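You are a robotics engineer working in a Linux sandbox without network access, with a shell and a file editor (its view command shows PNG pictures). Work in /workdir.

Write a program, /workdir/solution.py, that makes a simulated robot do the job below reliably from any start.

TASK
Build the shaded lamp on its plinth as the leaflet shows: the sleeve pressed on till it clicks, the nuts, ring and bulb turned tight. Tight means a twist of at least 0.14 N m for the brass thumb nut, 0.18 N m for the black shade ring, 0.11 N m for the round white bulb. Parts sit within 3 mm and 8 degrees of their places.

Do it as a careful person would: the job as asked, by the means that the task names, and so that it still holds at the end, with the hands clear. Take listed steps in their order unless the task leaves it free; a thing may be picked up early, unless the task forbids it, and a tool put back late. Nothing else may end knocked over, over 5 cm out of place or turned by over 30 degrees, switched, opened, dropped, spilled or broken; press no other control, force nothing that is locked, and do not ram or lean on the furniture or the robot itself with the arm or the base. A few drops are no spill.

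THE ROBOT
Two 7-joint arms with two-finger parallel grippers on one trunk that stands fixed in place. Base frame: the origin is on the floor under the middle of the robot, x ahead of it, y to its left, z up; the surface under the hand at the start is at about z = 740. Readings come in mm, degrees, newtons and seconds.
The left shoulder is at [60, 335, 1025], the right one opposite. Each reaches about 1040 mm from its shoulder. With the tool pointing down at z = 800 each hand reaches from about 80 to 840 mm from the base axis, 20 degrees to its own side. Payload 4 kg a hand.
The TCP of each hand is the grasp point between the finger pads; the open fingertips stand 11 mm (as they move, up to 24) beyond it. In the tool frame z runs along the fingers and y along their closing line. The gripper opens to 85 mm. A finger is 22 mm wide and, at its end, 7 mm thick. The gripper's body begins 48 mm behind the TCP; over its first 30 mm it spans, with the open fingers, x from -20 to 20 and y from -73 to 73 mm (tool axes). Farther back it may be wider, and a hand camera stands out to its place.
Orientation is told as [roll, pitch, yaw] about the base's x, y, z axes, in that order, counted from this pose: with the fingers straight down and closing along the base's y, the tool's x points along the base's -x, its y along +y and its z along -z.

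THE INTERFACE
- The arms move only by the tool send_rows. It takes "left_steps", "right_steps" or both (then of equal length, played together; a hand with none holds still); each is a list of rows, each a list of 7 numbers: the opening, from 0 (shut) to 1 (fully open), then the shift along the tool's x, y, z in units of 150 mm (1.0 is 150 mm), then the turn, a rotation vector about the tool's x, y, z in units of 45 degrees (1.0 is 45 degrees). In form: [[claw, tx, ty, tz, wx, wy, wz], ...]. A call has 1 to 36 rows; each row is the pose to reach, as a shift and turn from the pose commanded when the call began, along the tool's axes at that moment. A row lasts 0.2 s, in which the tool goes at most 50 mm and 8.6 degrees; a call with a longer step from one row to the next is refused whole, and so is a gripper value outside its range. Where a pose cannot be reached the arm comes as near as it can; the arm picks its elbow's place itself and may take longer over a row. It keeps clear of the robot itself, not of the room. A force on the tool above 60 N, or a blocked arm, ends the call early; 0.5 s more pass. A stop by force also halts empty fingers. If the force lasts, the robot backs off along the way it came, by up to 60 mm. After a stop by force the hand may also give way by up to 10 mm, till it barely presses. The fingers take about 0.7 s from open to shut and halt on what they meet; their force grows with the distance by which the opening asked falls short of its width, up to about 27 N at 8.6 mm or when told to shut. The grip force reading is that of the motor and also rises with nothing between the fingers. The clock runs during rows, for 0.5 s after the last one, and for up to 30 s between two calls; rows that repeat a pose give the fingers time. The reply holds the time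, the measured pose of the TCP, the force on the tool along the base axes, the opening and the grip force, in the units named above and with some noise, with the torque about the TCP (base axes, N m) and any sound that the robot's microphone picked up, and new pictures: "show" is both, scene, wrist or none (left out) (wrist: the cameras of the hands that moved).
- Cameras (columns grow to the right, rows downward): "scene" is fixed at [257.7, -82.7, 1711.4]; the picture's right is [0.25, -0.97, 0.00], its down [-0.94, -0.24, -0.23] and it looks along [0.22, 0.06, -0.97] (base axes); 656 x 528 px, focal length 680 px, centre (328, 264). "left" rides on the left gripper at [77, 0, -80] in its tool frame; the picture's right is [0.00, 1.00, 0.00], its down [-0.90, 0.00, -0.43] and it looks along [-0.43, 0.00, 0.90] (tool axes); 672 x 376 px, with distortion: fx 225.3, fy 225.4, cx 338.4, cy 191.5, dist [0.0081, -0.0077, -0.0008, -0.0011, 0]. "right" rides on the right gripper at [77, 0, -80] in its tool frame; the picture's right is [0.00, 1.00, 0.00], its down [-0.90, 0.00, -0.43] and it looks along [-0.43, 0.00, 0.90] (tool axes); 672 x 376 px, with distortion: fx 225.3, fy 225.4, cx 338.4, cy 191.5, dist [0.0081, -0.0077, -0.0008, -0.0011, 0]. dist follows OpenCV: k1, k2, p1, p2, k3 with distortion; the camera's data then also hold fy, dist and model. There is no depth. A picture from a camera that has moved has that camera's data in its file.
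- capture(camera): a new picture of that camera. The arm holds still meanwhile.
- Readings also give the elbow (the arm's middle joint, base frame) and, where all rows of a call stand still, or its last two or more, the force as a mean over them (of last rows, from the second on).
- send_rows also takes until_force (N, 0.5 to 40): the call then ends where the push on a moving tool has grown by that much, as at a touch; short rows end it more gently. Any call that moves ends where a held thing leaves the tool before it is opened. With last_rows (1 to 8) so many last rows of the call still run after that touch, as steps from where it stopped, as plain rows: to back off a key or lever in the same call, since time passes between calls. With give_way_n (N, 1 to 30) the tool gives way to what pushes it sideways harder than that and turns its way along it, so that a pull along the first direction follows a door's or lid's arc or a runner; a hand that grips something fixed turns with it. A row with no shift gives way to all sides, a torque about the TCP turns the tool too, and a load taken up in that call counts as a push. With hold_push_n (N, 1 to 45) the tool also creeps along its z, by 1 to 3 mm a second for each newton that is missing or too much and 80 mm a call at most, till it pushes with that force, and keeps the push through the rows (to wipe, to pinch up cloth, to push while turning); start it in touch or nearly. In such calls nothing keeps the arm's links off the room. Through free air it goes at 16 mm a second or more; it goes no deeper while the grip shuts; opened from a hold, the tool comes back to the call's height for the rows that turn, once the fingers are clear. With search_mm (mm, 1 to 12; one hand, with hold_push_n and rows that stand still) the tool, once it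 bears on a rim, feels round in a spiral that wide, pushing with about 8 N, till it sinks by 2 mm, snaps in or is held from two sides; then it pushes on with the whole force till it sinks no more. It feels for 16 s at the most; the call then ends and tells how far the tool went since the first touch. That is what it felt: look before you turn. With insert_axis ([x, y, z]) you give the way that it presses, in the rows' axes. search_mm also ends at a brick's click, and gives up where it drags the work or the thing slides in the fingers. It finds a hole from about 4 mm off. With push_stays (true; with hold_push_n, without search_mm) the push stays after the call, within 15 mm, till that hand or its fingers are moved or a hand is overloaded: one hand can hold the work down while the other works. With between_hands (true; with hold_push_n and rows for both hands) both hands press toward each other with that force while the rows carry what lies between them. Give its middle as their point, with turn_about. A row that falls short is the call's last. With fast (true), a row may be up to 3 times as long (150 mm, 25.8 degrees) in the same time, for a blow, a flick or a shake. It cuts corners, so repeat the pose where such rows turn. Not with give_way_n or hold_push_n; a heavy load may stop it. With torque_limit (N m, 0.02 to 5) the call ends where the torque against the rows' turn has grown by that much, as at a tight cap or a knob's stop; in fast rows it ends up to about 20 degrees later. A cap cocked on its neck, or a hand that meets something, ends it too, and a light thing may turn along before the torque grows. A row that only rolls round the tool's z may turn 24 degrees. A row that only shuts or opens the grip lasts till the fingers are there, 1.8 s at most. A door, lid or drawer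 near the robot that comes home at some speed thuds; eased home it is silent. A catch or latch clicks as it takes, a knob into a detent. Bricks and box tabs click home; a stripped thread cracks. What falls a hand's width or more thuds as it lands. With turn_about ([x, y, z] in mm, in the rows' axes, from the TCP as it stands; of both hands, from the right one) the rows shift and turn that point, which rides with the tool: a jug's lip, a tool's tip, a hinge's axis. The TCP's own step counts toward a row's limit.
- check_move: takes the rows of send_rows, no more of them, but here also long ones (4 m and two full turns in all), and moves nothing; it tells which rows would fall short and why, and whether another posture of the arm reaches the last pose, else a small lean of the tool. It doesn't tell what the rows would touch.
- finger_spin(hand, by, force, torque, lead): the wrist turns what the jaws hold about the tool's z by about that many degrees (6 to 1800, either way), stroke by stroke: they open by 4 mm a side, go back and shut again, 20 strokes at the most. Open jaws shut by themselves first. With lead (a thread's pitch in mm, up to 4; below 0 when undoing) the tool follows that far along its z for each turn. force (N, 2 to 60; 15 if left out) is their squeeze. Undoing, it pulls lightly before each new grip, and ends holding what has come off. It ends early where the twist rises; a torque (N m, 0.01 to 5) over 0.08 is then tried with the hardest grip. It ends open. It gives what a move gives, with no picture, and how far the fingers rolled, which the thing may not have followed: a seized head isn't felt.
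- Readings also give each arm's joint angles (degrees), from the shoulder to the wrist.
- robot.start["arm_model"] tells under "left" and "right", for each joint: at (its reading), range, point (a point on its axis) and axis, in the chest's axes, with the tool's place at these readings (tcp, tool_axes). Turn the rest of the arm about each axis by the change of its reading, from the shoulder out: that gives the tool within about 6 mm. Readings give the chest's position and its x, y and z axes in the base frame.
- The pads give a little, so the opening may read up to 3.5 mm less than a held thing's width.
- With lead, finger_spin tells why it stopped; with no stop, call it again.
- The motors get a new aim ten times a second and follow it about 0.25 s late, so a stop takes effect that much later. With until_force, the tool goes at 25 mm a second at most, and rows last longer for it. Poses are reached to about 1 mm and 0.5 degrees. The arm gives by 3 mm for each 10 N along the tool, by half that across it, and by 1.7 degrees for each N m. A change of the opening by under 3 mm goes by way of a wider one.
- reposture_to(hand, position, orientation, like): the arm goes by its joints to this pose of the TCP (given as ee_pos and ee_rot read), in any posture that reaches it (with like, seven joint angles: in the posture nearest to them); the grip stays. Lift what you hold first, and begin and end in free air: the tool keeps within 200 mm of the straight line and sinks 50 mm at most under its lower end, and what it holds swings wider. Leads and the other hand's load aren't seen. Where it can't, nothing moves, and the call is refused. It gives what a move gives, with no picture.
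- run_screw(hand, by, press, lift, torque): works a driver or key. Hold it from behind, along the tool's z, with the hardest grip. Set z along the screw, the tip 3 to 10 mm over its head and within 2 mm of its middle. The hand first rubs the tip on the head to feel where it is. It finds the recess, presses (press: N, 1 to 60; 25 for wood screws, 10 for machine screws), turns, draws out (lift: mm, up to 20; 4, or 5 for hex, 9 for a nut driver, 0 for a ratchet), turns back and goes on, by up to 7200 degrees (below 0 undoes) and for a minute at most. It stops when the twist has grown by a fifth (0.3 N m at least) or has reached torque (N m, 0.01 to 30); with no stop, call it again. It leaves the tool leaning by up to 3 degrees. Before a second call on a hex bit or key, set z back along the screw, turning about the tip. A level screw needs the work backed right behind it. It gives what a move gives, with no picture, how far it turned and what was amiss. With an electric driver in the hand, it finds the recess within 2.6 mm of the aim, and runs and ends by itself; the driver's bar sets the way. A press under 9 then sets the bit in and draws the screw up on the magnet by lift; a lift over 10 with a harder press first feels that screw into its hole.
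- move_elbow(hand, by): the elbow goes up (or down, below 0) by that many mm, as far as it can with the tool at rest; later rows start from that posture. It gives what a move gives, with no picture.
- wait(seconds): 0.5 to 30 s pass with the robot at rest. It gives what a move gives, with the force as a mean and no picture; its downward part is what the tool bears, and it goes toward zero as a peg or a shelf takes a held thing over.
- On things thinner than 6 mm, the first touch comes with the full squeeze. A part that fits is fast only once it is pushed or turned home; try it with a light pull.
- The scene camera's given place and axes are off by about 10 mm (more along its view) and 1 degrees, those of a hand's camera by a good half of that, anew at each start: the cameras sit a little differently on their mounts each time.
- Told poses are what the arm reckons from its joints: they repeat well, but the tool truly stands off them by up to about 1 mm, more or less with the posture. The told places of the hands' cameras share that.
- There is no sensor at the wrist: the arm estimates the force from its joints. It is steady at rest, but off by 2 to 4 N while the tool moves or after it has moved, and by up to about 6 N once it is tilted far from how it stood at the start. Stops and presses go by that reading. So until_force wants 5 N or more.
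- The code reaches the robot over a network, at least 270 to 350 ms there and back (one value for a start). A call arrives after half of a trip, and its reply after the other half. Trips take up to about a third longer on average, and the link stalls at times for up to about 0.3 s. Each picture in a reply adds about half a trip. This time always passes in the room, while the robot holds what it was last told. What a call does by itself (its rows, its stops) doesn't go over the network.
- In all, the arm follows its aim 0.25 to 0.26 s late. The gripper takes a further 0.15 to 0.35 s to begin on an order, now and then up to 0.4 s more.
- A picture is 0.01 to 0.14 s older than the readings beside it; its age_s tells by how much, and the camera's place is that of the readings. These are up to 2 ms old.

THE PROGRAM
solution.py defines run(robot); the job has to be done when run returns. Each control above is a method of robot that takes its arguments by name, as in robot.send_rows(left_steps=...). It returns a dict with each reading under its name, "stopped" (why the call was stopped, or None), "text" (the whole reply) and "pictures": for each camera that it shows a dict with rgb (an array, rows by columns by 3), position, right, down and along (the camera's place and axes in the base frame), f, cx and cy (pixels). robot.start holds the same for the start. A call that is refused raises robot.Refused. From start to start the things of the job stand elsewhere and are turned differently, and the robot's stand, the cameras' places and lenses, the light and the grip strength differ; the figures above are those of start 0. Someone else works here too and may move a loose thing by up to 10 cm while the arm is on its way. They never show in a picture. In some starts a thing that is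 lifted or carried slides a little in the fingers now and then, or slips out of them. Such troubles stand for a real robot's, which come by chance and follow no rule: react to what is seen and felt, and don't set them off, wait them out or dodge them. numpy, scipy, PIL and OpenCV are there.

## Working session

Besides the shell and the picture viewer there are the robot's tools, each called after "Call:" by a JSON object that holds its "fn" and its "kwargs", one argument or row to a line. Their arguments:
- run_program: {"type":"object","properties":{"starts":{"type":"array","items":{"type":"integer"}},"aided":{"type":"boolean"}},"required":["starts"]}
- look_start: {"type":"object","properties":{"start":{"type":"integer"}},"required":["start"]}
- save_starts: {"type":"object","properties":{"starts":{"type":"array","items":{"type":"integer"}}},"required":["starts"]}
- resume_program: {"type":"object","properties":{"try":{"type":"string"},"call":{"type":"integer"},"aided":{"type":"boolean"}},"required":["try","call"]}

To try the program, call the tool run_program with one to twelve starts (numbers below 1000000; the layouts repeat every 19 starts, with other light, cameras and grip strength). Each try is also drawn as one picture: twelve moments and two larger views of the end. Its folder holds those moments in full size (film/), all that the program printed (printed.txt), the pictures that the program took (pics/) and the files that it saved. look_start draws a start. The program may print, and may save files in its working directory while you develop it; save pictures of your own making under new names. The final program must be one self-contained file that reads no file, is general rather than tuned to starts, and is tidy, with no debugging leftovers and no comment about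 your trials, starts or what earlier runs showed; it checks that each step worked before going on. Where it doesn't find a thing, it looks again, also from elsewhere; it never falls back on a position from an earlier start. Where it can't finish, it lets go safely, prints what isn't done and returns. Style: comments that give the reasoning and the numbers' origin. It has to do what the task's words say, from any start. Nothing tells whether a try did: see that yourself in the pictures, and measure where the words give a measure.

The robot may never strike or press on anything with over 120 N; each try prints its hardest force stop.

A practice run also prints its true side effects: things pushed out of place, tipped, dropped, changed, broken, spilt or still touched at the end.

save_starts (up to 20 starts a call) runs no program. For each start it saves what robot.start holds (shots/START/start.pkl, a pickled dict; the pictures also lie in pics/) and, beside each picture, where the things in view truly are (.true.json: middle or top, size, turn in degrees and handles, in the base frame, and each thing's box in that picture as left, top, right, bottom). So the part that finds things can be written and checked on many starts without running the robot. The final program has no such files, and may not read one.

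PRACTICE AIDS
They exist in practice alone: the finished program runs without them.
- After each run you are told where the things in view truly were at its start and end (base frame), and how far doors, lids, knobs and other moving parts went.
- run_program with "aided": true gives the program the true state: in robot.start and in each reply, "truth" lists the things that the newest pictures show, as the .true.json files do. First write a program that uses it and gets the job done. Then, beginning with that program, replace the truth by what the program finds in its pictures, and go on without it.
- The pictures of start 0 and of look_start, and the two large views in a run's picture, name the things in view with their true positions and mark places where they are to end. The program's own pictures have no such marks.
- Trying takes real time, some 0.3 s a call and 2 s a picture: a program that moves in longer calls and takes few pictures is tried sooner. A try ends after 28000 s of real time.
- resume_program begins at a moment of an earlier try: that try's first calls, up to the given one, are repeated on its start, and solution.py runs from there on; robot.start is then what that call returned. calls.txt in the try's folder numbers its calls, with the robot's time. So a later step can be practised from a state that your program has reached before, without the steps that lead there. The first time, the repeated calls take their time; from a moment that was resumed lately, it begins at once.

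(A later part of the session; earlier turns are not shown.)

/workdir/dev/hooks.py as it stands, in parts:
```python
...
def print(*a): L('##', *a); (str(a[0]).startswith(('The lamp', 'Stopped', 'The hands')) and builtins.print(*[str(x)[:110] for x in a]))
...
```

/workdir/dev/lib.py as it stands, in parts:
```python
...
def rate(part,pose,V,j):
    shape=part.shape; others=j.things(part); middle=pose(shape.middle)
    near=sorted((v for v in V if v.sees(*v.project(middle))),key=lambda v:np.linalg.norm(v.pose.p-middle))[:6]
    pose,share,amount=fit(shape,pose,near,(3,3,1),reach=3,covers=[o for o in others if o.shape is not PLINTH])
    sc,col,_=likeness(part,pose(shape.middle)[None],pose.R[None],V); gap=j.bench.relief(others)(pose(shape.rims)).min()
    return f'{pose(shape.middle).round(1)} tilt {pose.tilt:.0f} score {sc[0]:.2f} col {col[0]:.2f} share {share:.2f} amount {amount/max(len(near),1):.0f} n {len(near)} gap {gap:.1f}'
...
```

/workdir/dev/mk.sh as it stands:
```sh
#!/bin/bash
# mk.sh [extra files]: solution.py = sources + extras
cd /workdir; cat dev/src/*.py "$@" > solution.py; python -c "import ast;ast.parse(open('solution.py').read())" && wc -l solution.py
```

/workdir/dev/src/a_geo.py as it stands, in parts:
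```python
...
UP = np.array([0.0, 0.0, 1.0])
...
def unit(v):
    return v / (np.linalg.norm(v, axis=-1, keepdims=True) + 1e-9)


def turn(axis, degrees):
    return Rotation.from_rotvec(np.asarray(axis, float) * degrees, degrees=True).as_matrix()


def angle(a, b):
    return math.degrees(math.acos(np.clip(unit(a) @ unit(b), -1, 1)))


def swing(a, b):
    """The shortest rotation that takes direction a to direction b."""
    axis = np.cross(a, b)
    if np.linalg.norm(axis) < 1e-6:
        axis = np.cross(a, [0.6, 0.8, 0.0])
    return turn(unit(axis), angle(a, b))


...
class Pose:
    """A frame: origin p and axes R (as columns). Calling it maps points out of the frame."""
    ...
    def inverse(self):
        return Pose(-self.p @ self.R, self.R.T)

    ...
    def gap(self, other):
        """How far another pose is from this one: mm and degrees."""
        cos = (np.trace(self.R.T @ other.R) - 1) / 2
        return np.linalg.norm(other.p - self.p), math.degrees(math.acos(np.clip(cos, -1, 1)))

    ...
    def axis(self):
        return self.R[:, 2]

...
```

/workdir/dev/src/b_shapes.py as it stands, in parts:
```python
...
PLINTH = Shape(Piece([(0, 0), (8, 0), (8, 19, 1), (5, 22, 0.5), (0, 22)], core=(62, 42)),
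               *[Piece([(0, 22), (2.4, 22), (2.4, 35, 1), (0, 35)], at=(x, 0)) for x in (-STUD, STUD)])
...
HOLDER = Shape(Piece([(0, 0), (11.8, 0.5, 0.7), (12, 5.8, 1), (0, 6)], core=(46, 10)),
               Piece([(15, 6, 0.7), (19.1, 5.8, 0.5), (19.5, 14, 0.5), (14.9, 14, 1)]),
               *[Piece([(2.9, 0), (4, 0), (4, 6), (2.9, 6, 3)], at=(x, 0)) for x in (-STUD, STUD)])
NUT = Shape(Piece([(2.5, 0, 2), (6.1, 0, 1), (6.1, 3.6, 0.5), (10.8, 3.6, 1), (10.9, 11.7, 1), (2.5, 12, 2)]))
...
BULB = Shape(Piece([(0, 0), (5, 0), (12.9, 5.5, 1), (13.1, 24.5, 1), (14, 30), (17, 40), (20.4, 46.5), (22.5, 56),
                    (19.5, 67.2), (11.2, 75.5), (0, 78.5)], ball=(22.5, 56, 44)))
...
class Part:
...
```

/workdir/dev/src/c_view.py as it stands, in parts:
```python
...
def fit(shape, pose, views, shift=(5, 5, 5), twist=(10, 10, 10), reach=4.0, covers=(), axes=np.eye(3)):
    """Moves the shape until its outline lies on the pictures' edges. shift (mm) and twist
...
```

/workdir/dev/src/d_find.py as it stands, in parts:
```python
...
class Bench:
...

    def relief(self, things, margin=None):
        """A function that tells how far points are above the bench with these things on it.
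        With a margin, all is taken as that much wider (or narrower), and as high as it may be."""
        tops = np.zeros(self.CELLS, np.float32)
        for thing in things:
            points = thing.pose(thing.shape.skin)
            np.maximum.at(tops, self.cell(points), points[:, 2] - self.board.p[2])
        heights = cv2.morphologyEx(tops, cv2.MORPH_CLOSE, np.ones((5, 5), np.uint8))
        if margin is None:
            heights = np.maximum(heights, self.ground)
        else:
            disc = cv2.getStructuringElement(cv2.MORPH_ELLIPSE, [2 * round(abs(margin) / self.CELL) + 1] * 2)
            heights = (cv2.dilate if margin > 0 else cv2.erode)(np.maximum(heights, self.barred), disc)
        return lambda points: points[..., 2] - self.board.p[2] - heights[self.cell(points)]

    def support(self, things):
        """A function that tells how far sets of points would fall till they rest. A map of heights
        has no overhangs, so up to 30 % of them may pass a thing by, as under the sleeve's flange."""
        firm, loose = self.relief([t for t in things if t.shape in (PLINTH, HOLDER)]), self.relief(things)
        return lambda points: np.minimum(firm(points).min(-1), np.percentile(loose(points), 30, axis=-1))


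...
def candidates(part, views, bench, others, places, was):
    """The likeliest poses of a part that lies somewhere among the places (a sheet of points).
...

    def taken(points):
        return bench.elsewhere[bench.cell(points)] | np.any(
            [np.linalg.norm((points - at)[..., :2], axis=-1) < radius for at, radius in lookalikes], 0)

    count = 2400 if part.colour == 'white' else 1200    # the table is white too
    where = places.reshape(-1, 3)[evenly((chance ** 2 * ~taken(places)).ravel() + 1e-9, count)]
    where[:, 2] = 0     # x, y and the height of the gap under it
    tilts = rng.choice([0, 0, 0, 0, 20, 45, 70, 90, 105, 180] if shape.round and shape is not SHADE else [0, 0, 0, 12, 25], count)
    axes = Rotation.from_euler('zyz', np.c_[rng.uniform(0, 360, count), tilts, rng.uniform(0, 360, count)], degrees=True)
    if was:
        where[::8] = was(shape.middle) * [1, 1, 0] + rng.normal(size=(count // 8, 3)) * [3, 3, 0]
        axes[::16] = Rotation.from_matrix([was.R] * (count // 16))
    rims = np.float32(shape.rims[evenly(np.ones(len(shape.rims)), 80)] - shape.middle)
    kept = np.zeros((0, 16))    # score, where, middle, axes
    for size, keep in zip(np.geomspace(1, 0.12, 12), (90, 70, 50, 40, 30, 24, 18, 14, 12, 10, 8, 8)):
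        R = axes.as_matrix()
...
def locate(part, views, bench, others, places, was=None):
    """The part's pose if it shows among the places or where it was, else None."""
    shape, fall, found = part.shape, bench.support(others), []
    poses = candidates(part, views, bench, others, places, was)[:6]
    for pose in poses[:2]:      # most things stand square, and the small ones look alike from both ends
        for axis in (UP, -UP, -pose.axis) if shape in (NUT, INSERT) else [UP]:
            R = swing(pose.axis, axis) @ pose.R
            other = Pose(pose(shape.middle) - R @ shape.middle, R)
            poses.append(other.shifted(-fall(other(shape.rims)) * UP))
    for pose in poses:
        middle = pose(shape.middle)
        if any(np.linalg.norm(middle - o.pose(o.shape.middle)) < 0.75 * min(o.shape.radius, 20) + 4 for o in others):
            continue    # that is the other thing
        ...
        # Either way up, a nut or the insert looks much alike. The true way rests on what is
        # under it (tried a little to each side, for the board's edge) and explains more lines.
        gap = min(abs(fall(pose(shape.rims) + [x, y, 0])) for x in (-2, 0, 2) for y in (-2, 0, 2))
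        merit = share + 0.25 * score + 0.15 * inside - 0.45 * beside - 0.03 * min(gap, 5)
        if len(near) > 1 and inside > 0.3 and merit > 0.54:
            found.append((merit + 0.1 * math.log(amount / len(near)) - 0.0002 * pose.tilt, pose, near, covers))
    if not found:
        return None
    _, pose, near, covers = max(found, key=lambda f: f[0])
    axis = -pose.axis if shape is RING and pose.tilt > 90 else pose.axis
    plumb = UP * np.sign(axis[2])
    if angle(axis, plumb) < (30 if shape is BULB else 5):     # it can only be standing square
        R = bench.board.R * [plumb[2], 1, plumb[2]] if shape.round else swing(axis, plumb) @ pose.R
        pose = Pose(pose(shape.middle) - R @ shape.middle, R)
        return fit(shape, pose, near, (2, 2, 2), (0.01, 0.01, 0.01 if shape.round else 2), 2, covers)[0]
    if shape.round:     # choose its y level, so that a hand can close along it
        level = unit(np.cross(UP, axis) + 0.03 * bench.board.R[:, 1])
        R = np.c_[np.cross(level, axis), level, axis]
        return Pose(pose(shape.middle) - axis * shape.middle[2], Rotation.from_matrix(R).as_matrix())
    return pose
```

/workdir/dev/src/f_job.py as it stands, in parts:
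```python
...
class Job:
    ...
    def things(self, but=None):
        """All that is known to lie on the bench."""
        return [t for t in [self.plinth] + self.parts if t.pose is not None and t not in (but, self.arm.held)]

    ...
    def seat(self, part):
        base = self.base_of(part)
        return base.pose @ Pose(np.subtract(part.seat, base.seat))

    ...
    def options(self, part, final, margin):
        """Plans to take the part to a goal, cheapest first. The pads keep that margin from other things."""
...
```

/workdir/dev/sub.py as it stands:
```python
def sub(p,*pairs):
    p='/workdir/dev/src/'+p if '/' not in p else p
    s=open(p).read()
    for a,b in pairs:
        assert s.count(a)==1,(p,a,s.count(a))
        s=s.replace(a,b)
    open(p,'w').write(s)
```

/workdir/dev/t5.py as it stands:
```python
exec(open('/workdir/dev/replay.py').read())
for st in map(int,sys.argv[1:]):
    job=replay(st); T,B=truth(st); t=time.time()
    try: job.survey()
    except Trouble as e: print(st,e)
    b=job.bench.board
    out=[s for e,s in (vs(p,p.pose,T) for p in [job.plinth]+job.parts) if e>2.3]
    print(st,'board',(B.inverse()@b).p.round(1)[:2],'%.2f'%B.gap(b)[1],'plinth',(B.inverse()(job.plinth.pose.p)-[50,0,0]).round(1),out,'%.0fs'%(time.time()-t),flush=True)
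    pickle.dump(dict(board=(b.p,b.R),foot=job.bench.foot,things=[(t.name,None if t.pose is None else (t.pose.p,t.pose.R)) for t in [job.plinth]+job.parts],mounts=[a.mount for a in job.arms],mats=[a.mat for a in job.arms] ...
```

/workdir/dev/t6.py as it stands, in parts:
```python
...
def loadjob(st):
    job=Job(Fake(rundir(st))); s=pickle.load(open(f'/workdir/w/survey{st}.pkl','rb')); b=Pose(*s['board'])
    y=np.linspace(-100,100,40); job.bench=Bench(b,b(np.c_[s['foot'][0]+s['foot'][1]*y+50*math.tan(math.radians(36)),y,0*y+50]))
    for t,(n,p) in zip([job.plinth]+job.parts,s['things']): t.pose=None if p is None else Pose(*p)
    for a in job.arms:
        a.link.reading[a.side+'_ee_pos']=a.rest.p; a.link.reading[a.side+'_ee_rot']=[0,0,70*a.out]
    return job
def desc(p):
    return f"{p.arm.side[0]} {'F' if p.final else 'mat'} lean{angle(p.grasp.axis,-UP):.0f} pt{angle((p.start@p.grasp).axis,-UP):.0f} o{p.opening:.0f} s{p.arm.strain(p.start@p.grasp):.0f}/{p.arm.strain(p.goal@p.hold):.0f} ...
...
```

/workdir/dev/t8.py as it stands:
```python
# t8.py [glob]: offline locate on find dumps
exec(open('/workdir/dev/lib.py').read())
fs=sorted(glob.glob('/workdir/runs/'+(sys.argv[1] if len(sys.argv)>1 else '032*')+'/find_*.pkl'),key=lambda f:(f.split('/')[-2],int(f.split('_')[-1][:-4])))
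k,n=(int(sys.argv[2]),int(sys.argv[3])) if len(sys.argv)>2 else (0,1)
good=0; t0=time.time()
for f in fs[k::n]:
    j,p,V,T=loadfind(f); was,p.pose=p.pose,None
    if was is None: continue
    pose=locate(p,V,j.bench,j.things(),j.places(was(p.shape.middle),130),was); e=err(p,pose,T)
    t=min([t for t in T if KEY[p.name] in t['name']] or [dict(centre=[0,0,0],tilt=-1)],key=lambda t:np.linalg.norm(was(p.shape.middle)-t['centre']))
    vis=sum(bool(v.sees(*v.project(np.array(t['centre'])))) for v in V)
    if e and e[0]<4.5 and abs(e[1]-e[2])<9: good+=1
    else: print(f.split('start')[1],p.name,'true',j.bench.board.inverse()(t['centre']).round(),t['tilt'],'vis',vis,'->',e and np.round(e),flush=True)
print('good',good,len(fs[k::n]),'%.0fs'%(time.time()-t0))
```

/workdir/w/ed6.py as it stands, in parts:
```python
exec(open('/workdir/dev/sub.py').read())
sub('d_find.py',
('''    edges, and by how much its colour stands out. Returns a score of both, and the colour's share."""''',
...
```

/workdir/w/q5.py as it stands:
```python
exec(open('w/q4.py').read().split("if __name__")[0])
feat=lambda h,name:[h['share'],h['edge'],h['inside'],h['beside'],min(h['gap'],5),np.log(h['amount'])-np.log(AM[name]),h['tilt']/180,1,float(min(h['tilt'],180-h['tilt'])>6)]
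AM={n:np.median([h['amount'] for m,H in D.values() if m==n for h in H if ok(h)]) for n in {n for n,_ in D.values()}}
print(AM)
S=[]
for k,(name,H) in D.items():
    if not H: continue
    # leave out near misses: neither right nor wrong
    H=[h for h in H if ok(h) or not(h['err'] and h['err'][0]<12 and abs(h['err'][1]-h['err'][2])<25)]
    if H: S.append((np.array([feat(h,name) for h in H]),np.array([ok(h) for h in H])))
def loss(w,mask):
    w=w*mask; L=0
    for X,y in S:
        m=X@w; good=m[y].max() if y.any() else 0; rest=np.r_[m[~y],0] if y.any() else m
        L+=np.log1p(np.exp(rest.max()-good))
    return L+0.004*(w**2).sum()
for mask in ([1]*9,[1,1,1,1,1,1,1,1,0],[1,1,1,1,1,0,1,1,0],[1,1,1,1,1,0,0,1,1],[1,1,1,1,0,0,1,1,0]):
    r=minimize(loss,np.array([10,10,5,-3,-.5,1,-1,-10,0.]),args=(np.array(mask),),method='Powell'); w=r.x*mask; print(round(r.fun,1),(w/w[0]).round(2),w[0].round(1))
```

View /workdir/w/a.png

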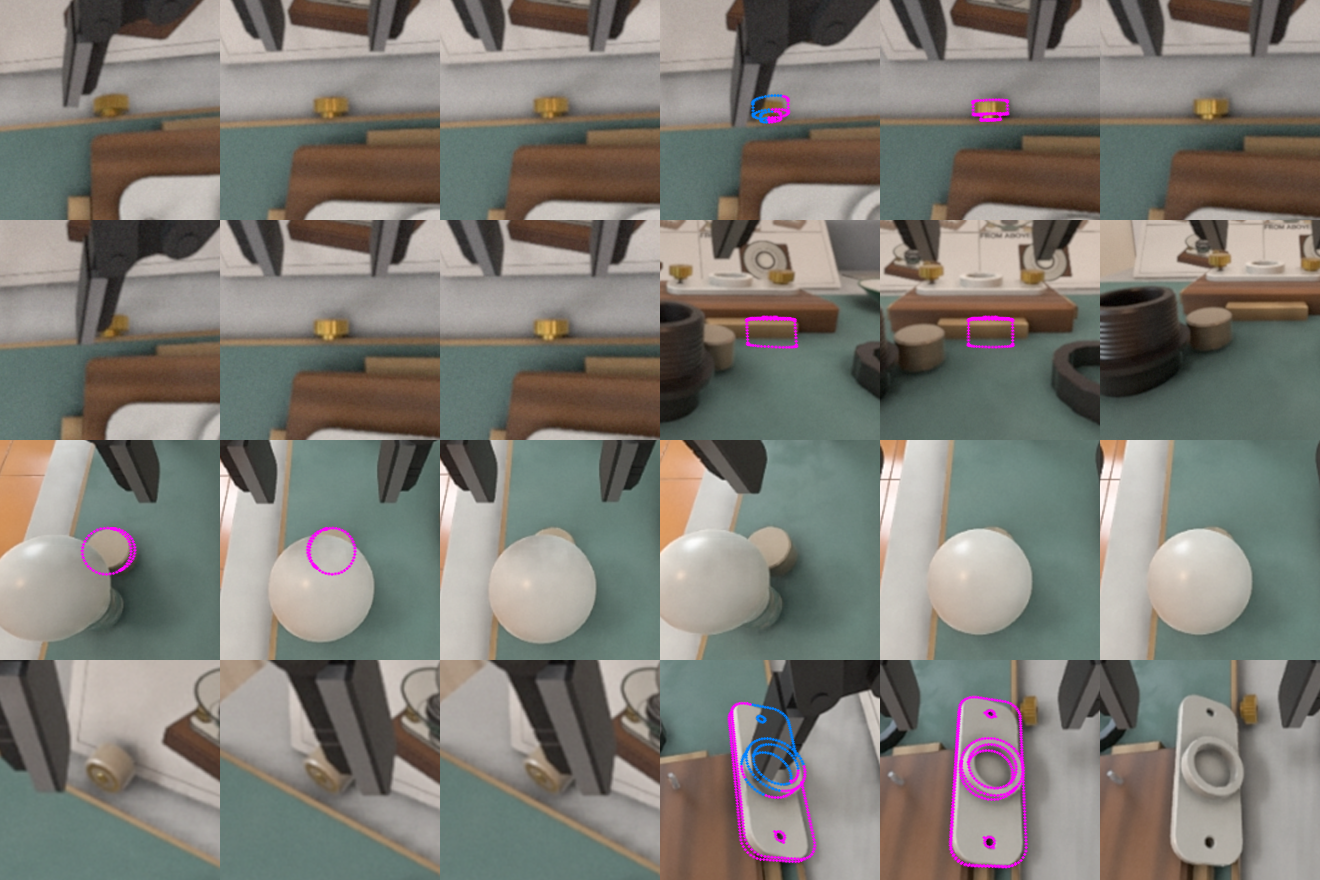

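```bash
cd /workdir; cat > w/ed7.py <<'E'
exec(open('/workdir/dev/sub.py').read())
sub('d_find.py',
('''        With a margin, all is taken as that much wider (or narrower), and as high as it may be."""''',
 '''        All is taken as wider (or narrower) by the margin, and, if wary, as high as it may be."""'''),
('''    def relief(self, things, margin=None):''','''    def relief(self, things, margin, wary=True):'''),
('''        if margin is None:
            heights = np.maximum(heights, self.ground)
        else:
            disc = cv2.getStructuringElement(cv2.MORPH_ELLIPSE, [2 * round(abs(margin) / self.CELL) + 1] * 2)
            heights = (cv2.dilate if margin > 0 else cv2.erode)(np.maximum(heights, self.barred), disc)
''','''        disc = cv2.getStructuringElement(cv2.MORPH_ELLIPSE, [2 * round(abs(margin) / self.CELL) + 1] * 2)
        heights = (cv2.dilate if margin > 0 else cv2.erode)(np.maximum(heights, self.barred if wary else self.ground), disc)
'''),
('''        firm, loose = self.relief([t for t in things if t.shape in (PLINTH, HOLDER)]), self.relief(things)
''','''        firm, loose = (self.relief(some, -1.5, False) for some in ([t for t in things if t.shape in (PLINTH, HOLDER)], things))
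'''),
('''    poses = candidates(part, views, bench, others, places, was)[:6]
    for pose in poses[:2]:''','''    poses = candidates(part, views, bench, others, places, was)
    for pose in poses[:3]:'''))
E
python w/ed7.py; sed -i 's/gap=j.bench.relief(others)(pose(shape.rims)).min()/gap=j.bench.support(others)(pose(shape.rims))/' dev/lib.py; export OMP_NUM_THREADS=1; python dev/t8.py '032*' 0 2 > w/o0.txt 2>&1 & python dev/t8.py '032*' 1 2 > w/o1.txt 2>&1; wait; sort w/o0.txt w/o1.txt
```

```text
137/find_59.pkl holder true [127.   8.  19.] 39 vis 3 -> None
137/find_66.pkl holder true [127.   8.  19.] 39 vis 3 -> None
137/find_75.pkl holder true [127.   8.  19.] 39 vis 3 -> None
138/find_164.pkl holder true [133.  49.  15.] 20 vis 2 -> [ 2.  8. 20.]
138/find_59.pkl holder true [112.  51.  31.] 41 vis 3 -> None
138/find_66.pkl holder true [112.  51.  31.] 41 vis 2 -> [ 1. 27. 41.]
140/find_438.pkl thumb nut true [131.  58.  10.] 67 vis 3 -> [ 1. 76. 67.]
140/find_447.pkl thumb nut true [131.  58.  10.] 67 vis 2 -> [ 6. 75. 67.]
141/find_265.pkl holder true [126.  -1.  19.] 39 vis 3 -> None
141/find_58.pkl holder true [126.  -1.  19.] 39 vis 3 -> None
141/find_66.pkl holder true [126.  -1.  19.] 39 vis 2 -> [ 3. 25. 39.]
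141/find_76.pkl holder true [126.  -1.  19.] 39 vis 3 -> None
141/find_86.pkl holder true [126.  -1.  19.] 39 vis 3 -> None
143/find_371.pkl insert true [-43.  35.  21.] 180 vis 3 -> [ 44.  21. 180.]
143/find_60.pkl holder true [ 87. 129.  25.] 9 vis 1 -> None
144/find_118.pkl holder true [128.  18.  19.] 38 vis 3 -> [ 1. 28. 38.]
144/find_126.pkl holder true [128.  18.  19.] 38 vis 3 -> [ 3. 23. 38.]
144/find_59.pkl holder true [128.  18.  19.] 38 vis 3 -> None
144/find_67.pkl holder true [128.  18.  19.] 38 vis 3 -> None
145/find_59.pkl holder true [128.  33.  19.] 36 vis 3 -> None
146/find_492.pkl insert true [-89.   0.  21.] 180 vis 3 -> None
147/find_389.pkl insert true [147. 163.  14.] 90 vis 2 -> None
147/find_535.pkl sleeve true [-1672.  1560.  -716.] 103 vis 0 -> None
150/find_58.pkl holder true [126.  24.  19.] 38 vis 3 -> None
150/find_66.pkl holder true [126.  24.  19.] 38 vis 3 -> None
150/find_84.pkl holder true [126.  24.  19.] 38 vis 3 -> None
good 63 76 94s
good 63 76 95s
```

```bash
cd /workdir; cat > w/ed8.py <<'E'
exec(open('/workdir/dev/sub.py').read())
sub('d_find.py',
('''    _, pose, near, covers = max(found, key=lambda f: f[0])
''','''    _, pose, near, covers = max(found, key=lambda f: f[0])
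    pose = fit(shape, pose, near, (3, 3, 2), reach=3, covers=covers)[0]
'''),("else [0, 0, 0, 12, 25], count)","else [0, 0, 0, 12, 25, 35], count)"))
E
python w/ed8.py; export OMP_NUM_THREADS=1; python dev/t5.py $(seq 114 2 132) > w/o0.txt 2>&1 & python dev/t5.py $(seq 115 2 131) > w/o1.txt 2>&1; wait; sort w/o0.txt w/o1.txt | cut -c1-230
```

```text
114 board [-0.6 -0.5] 0.07 plinth [-0.2 -0.1  0.3] [] 28s
115 board [-0.3 -0.4] 0.11 plinth [-0.4 -0.1  0.5] [] 27s
116 board [-0.2 -0.9] 0.01 plinth [-0.2 -0.6  0.3] [] 26s
117 board [ 0.4 -0.3] 0.09 plinth [ 0.8  0.2 -0.1] [] 27s
118 board [ 0.2 -0.5] 0.07 plinth [ 0.2 -0.4  0.6] [] 30s
119 board [-0.1 -0.1] 0.13 plinth [ 0.2 -0.  -0. ] ['thumb nut err [ 3.5 -0.2  0.2] tilt 94/90'] 34s
120 board [-0.7 -0.2] 0.17 plinth [-0.7 -0.1  0.2] [] 28s
121 board [-1.1 -0.7] 0.04 plinth [-0.9 -0.3  0.2] [] 26s
122 board [-0.5  0.1] 0.03 plinth [-0.2  0.4  0.2] [] 26s
123 board [-0.  -0.5] 0.03 plinth [ 0.3 -0.4  0.1] [] 26s
124 board [-0.2 -0.6] 0.08 plinth [-0.  -0.6  0.4] [] 30s
125 board [ 0.3 -0.3] 0.02 plinth [ 0.2 -0.3  0.5] ['thumb nut err [ 0.6 -0.1  1.3] tilt 116/53', 'shade ring err [ 2.6 -0.  -3.8] tilt 10/25'] 30s
126 board [0.3 0.4] 0.07 plinth [0.3 0.8 0.5] [] 29s
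127 board [ 0.3 -0.3] 0.16 plinth [ 0.2 -0.3  0.6] ['thumb nut err [-0.3 -0.6  0.3] tilt 7/0', 'shade ring err [ 1.7  0.2 -0.9] tilt 18/25'] 29s
128 board [0.4 0.5] 0.05 plinth [0.6 0.5 0.4] [] 28s
129 board [-0.6  0.1] 0.02 plinth [-0.   0.3 -0.6] [] 28s
130 board [-0.1  0.6] 0.03 plinth [0.  0.6 0.2] [] 30s
131 board [ 0.7 -0.2] 0.05 plinth [0.6 0.1 0.8] ['thumb nut err [-2.4 -0.1  0.2] tilt 88/90'] 29s
132 board [-0.1  0.7] 0.14 plinth [-0.1  1.1  0.7] ['thumb nut err [-1.2  1.4  0.6] tilt 10/0'] 30s
```

```bash
cd /workdir; cat > w/ed9.py <<'E'
exec(open('/workdir/dev/sub.py').read())
sub('d_find.py',
('''    plumb = UP * np.sign(axis[2])
    if angle(axis, plumb) < (30 if shape is BULB else 5):     # it can only be standing square
''','''    plumb = UP * np.sign(axis[2])
    flat = np.ptp(bench.relief(others, 1.5, False)(pose(shape.rims) * [1, 1, 0])) < 1
    if angle(axis, plumb) < (25 if flat or shape is BULB else 5):       # it can only be standing square
'''))
E
python w/ed9.py; export OMP_NUM_THREADS=1; python dev/t6.py $(seq 114 2 132) > w/o0.txt 2>&1 & python dev/t6.py $(seq 115 2 131) > w/o1.txt 2>&1; wait; cat w/o0.txt w/o1.txt | cut -c1-200
```

```text
114 0 plinth [575. -40.] 1s 
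    shade(0): l F lean49 pt49 o10 s0/0 n34;
116 2 plinth [425. -91.] 1s 
    shade(0): l F lean49 pt49 o10 s0/0 n36; 
    bulb(0): l F lean10 pt10 o62 s0/0 n36;
118 4 plinth [425.  60.] 8s 
    thumb nut(90): r mat lean50 pt40 o40 s0/1 gt15 n1056; r F lean0 pt0 o40 s0/0 n24; 
    shade(0): r F lean49 pt49 o10 s0/0 n28;
120 6 plinth [474.  60.] 1s 
    shade(0): l F lean49 pt49 o10 s0/0 n40;
122 8 plinth [525. -40.] 1s 
    shade(0): l F lean49 pt49 o10 s0/0 n30;
124 10 plinth [612.  60.] 5s 
    thumb nut(59): l mat lean50 pt15 o30 s0/1 gt15 n184; l F lean0 pt0 o40 s0/0 n18; 
    shade(0): l F lean49 pt49 o10 s0/0 n32;
126 12 plinth [425.  61.] 21s 
    thumb nut(180): r mat lean130 pt50 o40 s27/0 gt100 n740; r mat lean50 pt50 o40 s25/0 gt15 n1846; r F lean0 pt0 o40 s0/0 n24; 
    shade(0): r F lean49 pt49 o10 s0/0 n42;
128 14 plinth [576. -40.] 1s 
    shade(0): l F lean41 pt41 o12 s0/0 n46;
130 16 plinth [525.  11.] 12s 
    thumb nut(0): l mat lean40 pt40 o40 s0/0 gt0 n68; l F lean0 pt0 o40 s0/0 n18; 
    thumb nut(43): l mat lean40 pt10 o40 s0/0 gt0 n649; l F lean0 pt0 o40 s0/0 n18; 
    shade(0): l F lean49 pt49 o10 s0/0 n40;
132 18 plinth [475. -89.] 1s 
    shade(0): l F lean49 pt49 o10 s0/0 n28;
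115 1 plinth [425. -40.] 1s 
    shade(0): r F lean49 pt49 o10 s0/0 n36;
117 3 plinth [526.  60.] 1s 
    shade(0): r F lean49 pt49 o10 s0/0 n44;
119 5 plinth [525. -40.] 4s 
    thumb nut(94): l mat lean60 pt34 o40 s5/0 gt15 n382; l F lean0 pt0 o40 s0/0 n18; 
    shade(0): l F lean49 pt49 o10 s0/0 n34;
121 7 plinth [524.  60.] 4s 
    thumb nut(67): l mat lean60 pt15 o40 s18/0 gt15 n258; l F lean0 pt0 o40 s0/0 n18; 
    shade(0): l F lean49 pt49 o10 s0/0 n40;
123 9 plinth [575.  10.] 1s 
    shade(0): r F lean49 pt49 o10 s0/0 n40;
125 11 plinth [425. 110.] 16s 
    thumb nut(116): r mat lean90 pt26 o40 s0/0 gt90 n586; r mat lean50 pt40 o40 s20/0 gt15 n1252; r F lean0 pt0 o40 s0/0 n24; 
    shade(0): r F lean49 pt49 o10 s0/0 n28;
127 13 plinth [525.  60.] 6s 
    thumb nut(53): r mat lean50 pt24 o30 s1/0 gt15 n298; r F lean0 pt0 o40 s0/0 n24; 
    shade(0): r F lean49 pt49 o10 s0/0 n40;
129 15 plinth [425. -40.] 1s 
    shade(0): r F lean49 pt49 o10 s0/0 n40;
131 17 plinth [426. -40.] 13s 
    thumb nut(41): r mat lean0 pt41 o30 s0/3 gt0 n518; r F lean0 pt0 o40 s3/0 n24; 
    thumb nut(88): l mat lean50 pt40 o40 s8/0 gt15 n582; l F lean0 pt0 o40 s0/0 n18; 
    shade(0): r F lean49 pt49 o10 s0/0 n36;
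```

```bash
cd /workdir; cat > dev/t10.py <<'E'
# t10.py k n: random drops, offline plan sequences
exec(open('/workdir/dev/t6.py').read().split("if __name__")[0])
import collections
rng=np.random.default_rng(int(sys.argv[1])); cnt=collections.Counter(); t0=time.time()
CASES=[(1,180),(1,90),(1,0),(3,180),(3,90),(3,0),(4,96),(4,0),(6,0),(7,79),(7,79),(0,0),(5,0)]
for it in range(int(sys.argv[2])):
    st=114+rng.integers(19); job=loadjob(st); i,tilt=CASES[it%len(CASES)]; part=job.parts[i]
    for p in job.parts[:i]: p.pose=job.seat(p); p.home=True
    rel=job.bench.relief(job.things(part),0,False); a=part.pose.p.copy(); b=job.plinth.pose.p
    for _ in range(500):
        c=a+(b-a)*rng.uniform(.2,1)+rng.normal(size=3)*[30,30,0]; R=turn(UP,rng.uniform(0,360))@turn([0,1,0],tilt)
        c[2]=752-((part.shape.rims-part.shape.middle)@R[2]).min(); pose=Pose(c-R@part.shape.middle,R)
        if rel(pose(part.shape.skin)).min()>-.6 and abs(rel(np.r_[c[:2],752]))<.5: break
    else: continue
    part.pose=pose; s=''; loc=job.bench.board.inverse()(c).round()[:2]
    for k in range(5):
        for margin,final in itertools.product((1.5,-2),(False,) if part.shape is NUT and part.pose.tilt>12 else (True,False)):
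            o=job.options(part,final,margin)
            if o: break
        if not o: s+=' NONE'; break
        p=o[0]; job.arm=p.arm; s+=' '+desc(p)+('!' if margin<0 else '')+';'
        if p.final: break
        g=p.goal; t=0 if g.tilt<20 else 180 if g.tilt>150 else 90
        R=job.bench.board.R if t==0 else swing(g.axis,-UP if t==180 else unit(g.axis*[1,1,0]))@g.R; c=g(part.shape.middle); c[2]=752-((part.shape.rims-part.shape.middle)@R[2]).min(); part.pose=Pose(c-R@part.shape.middle,R)
    okk=bool(o) and p.final; cnt[part.name,tilt,k+1 if okk else 'FAIL']+=1
    if not okk or k>{0:0,180:2}.get(tilt,1) or '!' in s: print(st%19,part.name,tilt,loc,s,flush=True)
print(sorted(cnt.items(),key=str),'%.0fs'%(time.time()-t0))
E
export OMP_NUM_THREADS=1; timeout 560 python dev/t10.py 0 104 > w/o0.txt 2>&1 & timeout 560 python dev/t10.py 1 104 > w/o1.txt 2>&1; wait; cat w/o0.txt w/o1.txt | cut -c1-900
```

```text
15 thumb nut 90 [-7. 76.]  NONE
11 bulb 79 [-23. -69.]  r mat lean130 pt58 o52 s22/26 gt90; r mat lean70 pt25 o52 s0/30 gt15; r F lean0 pt0 o62 s0/0;
7 sleeve 96 [-65.  17.]  l mat lean120 pt49 o47 s1/0 gt90!; l mat lean50 pt42 o57 s6/0 gt0; l F lean0 pt0 o57 s0/0;
10 thumb nut 90 [ 0. 81.]  NONE
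```

```bash
cd /workdir; cat dev/x_few.py; echo 'TRIES = 4' > dev/x_few.py; sed -i '1i\\' dev/x_few.py; dev/mk.sh dev/hooks.py dev/x_few.py
```

```text
TRIES = 3
1715 solution.py
```

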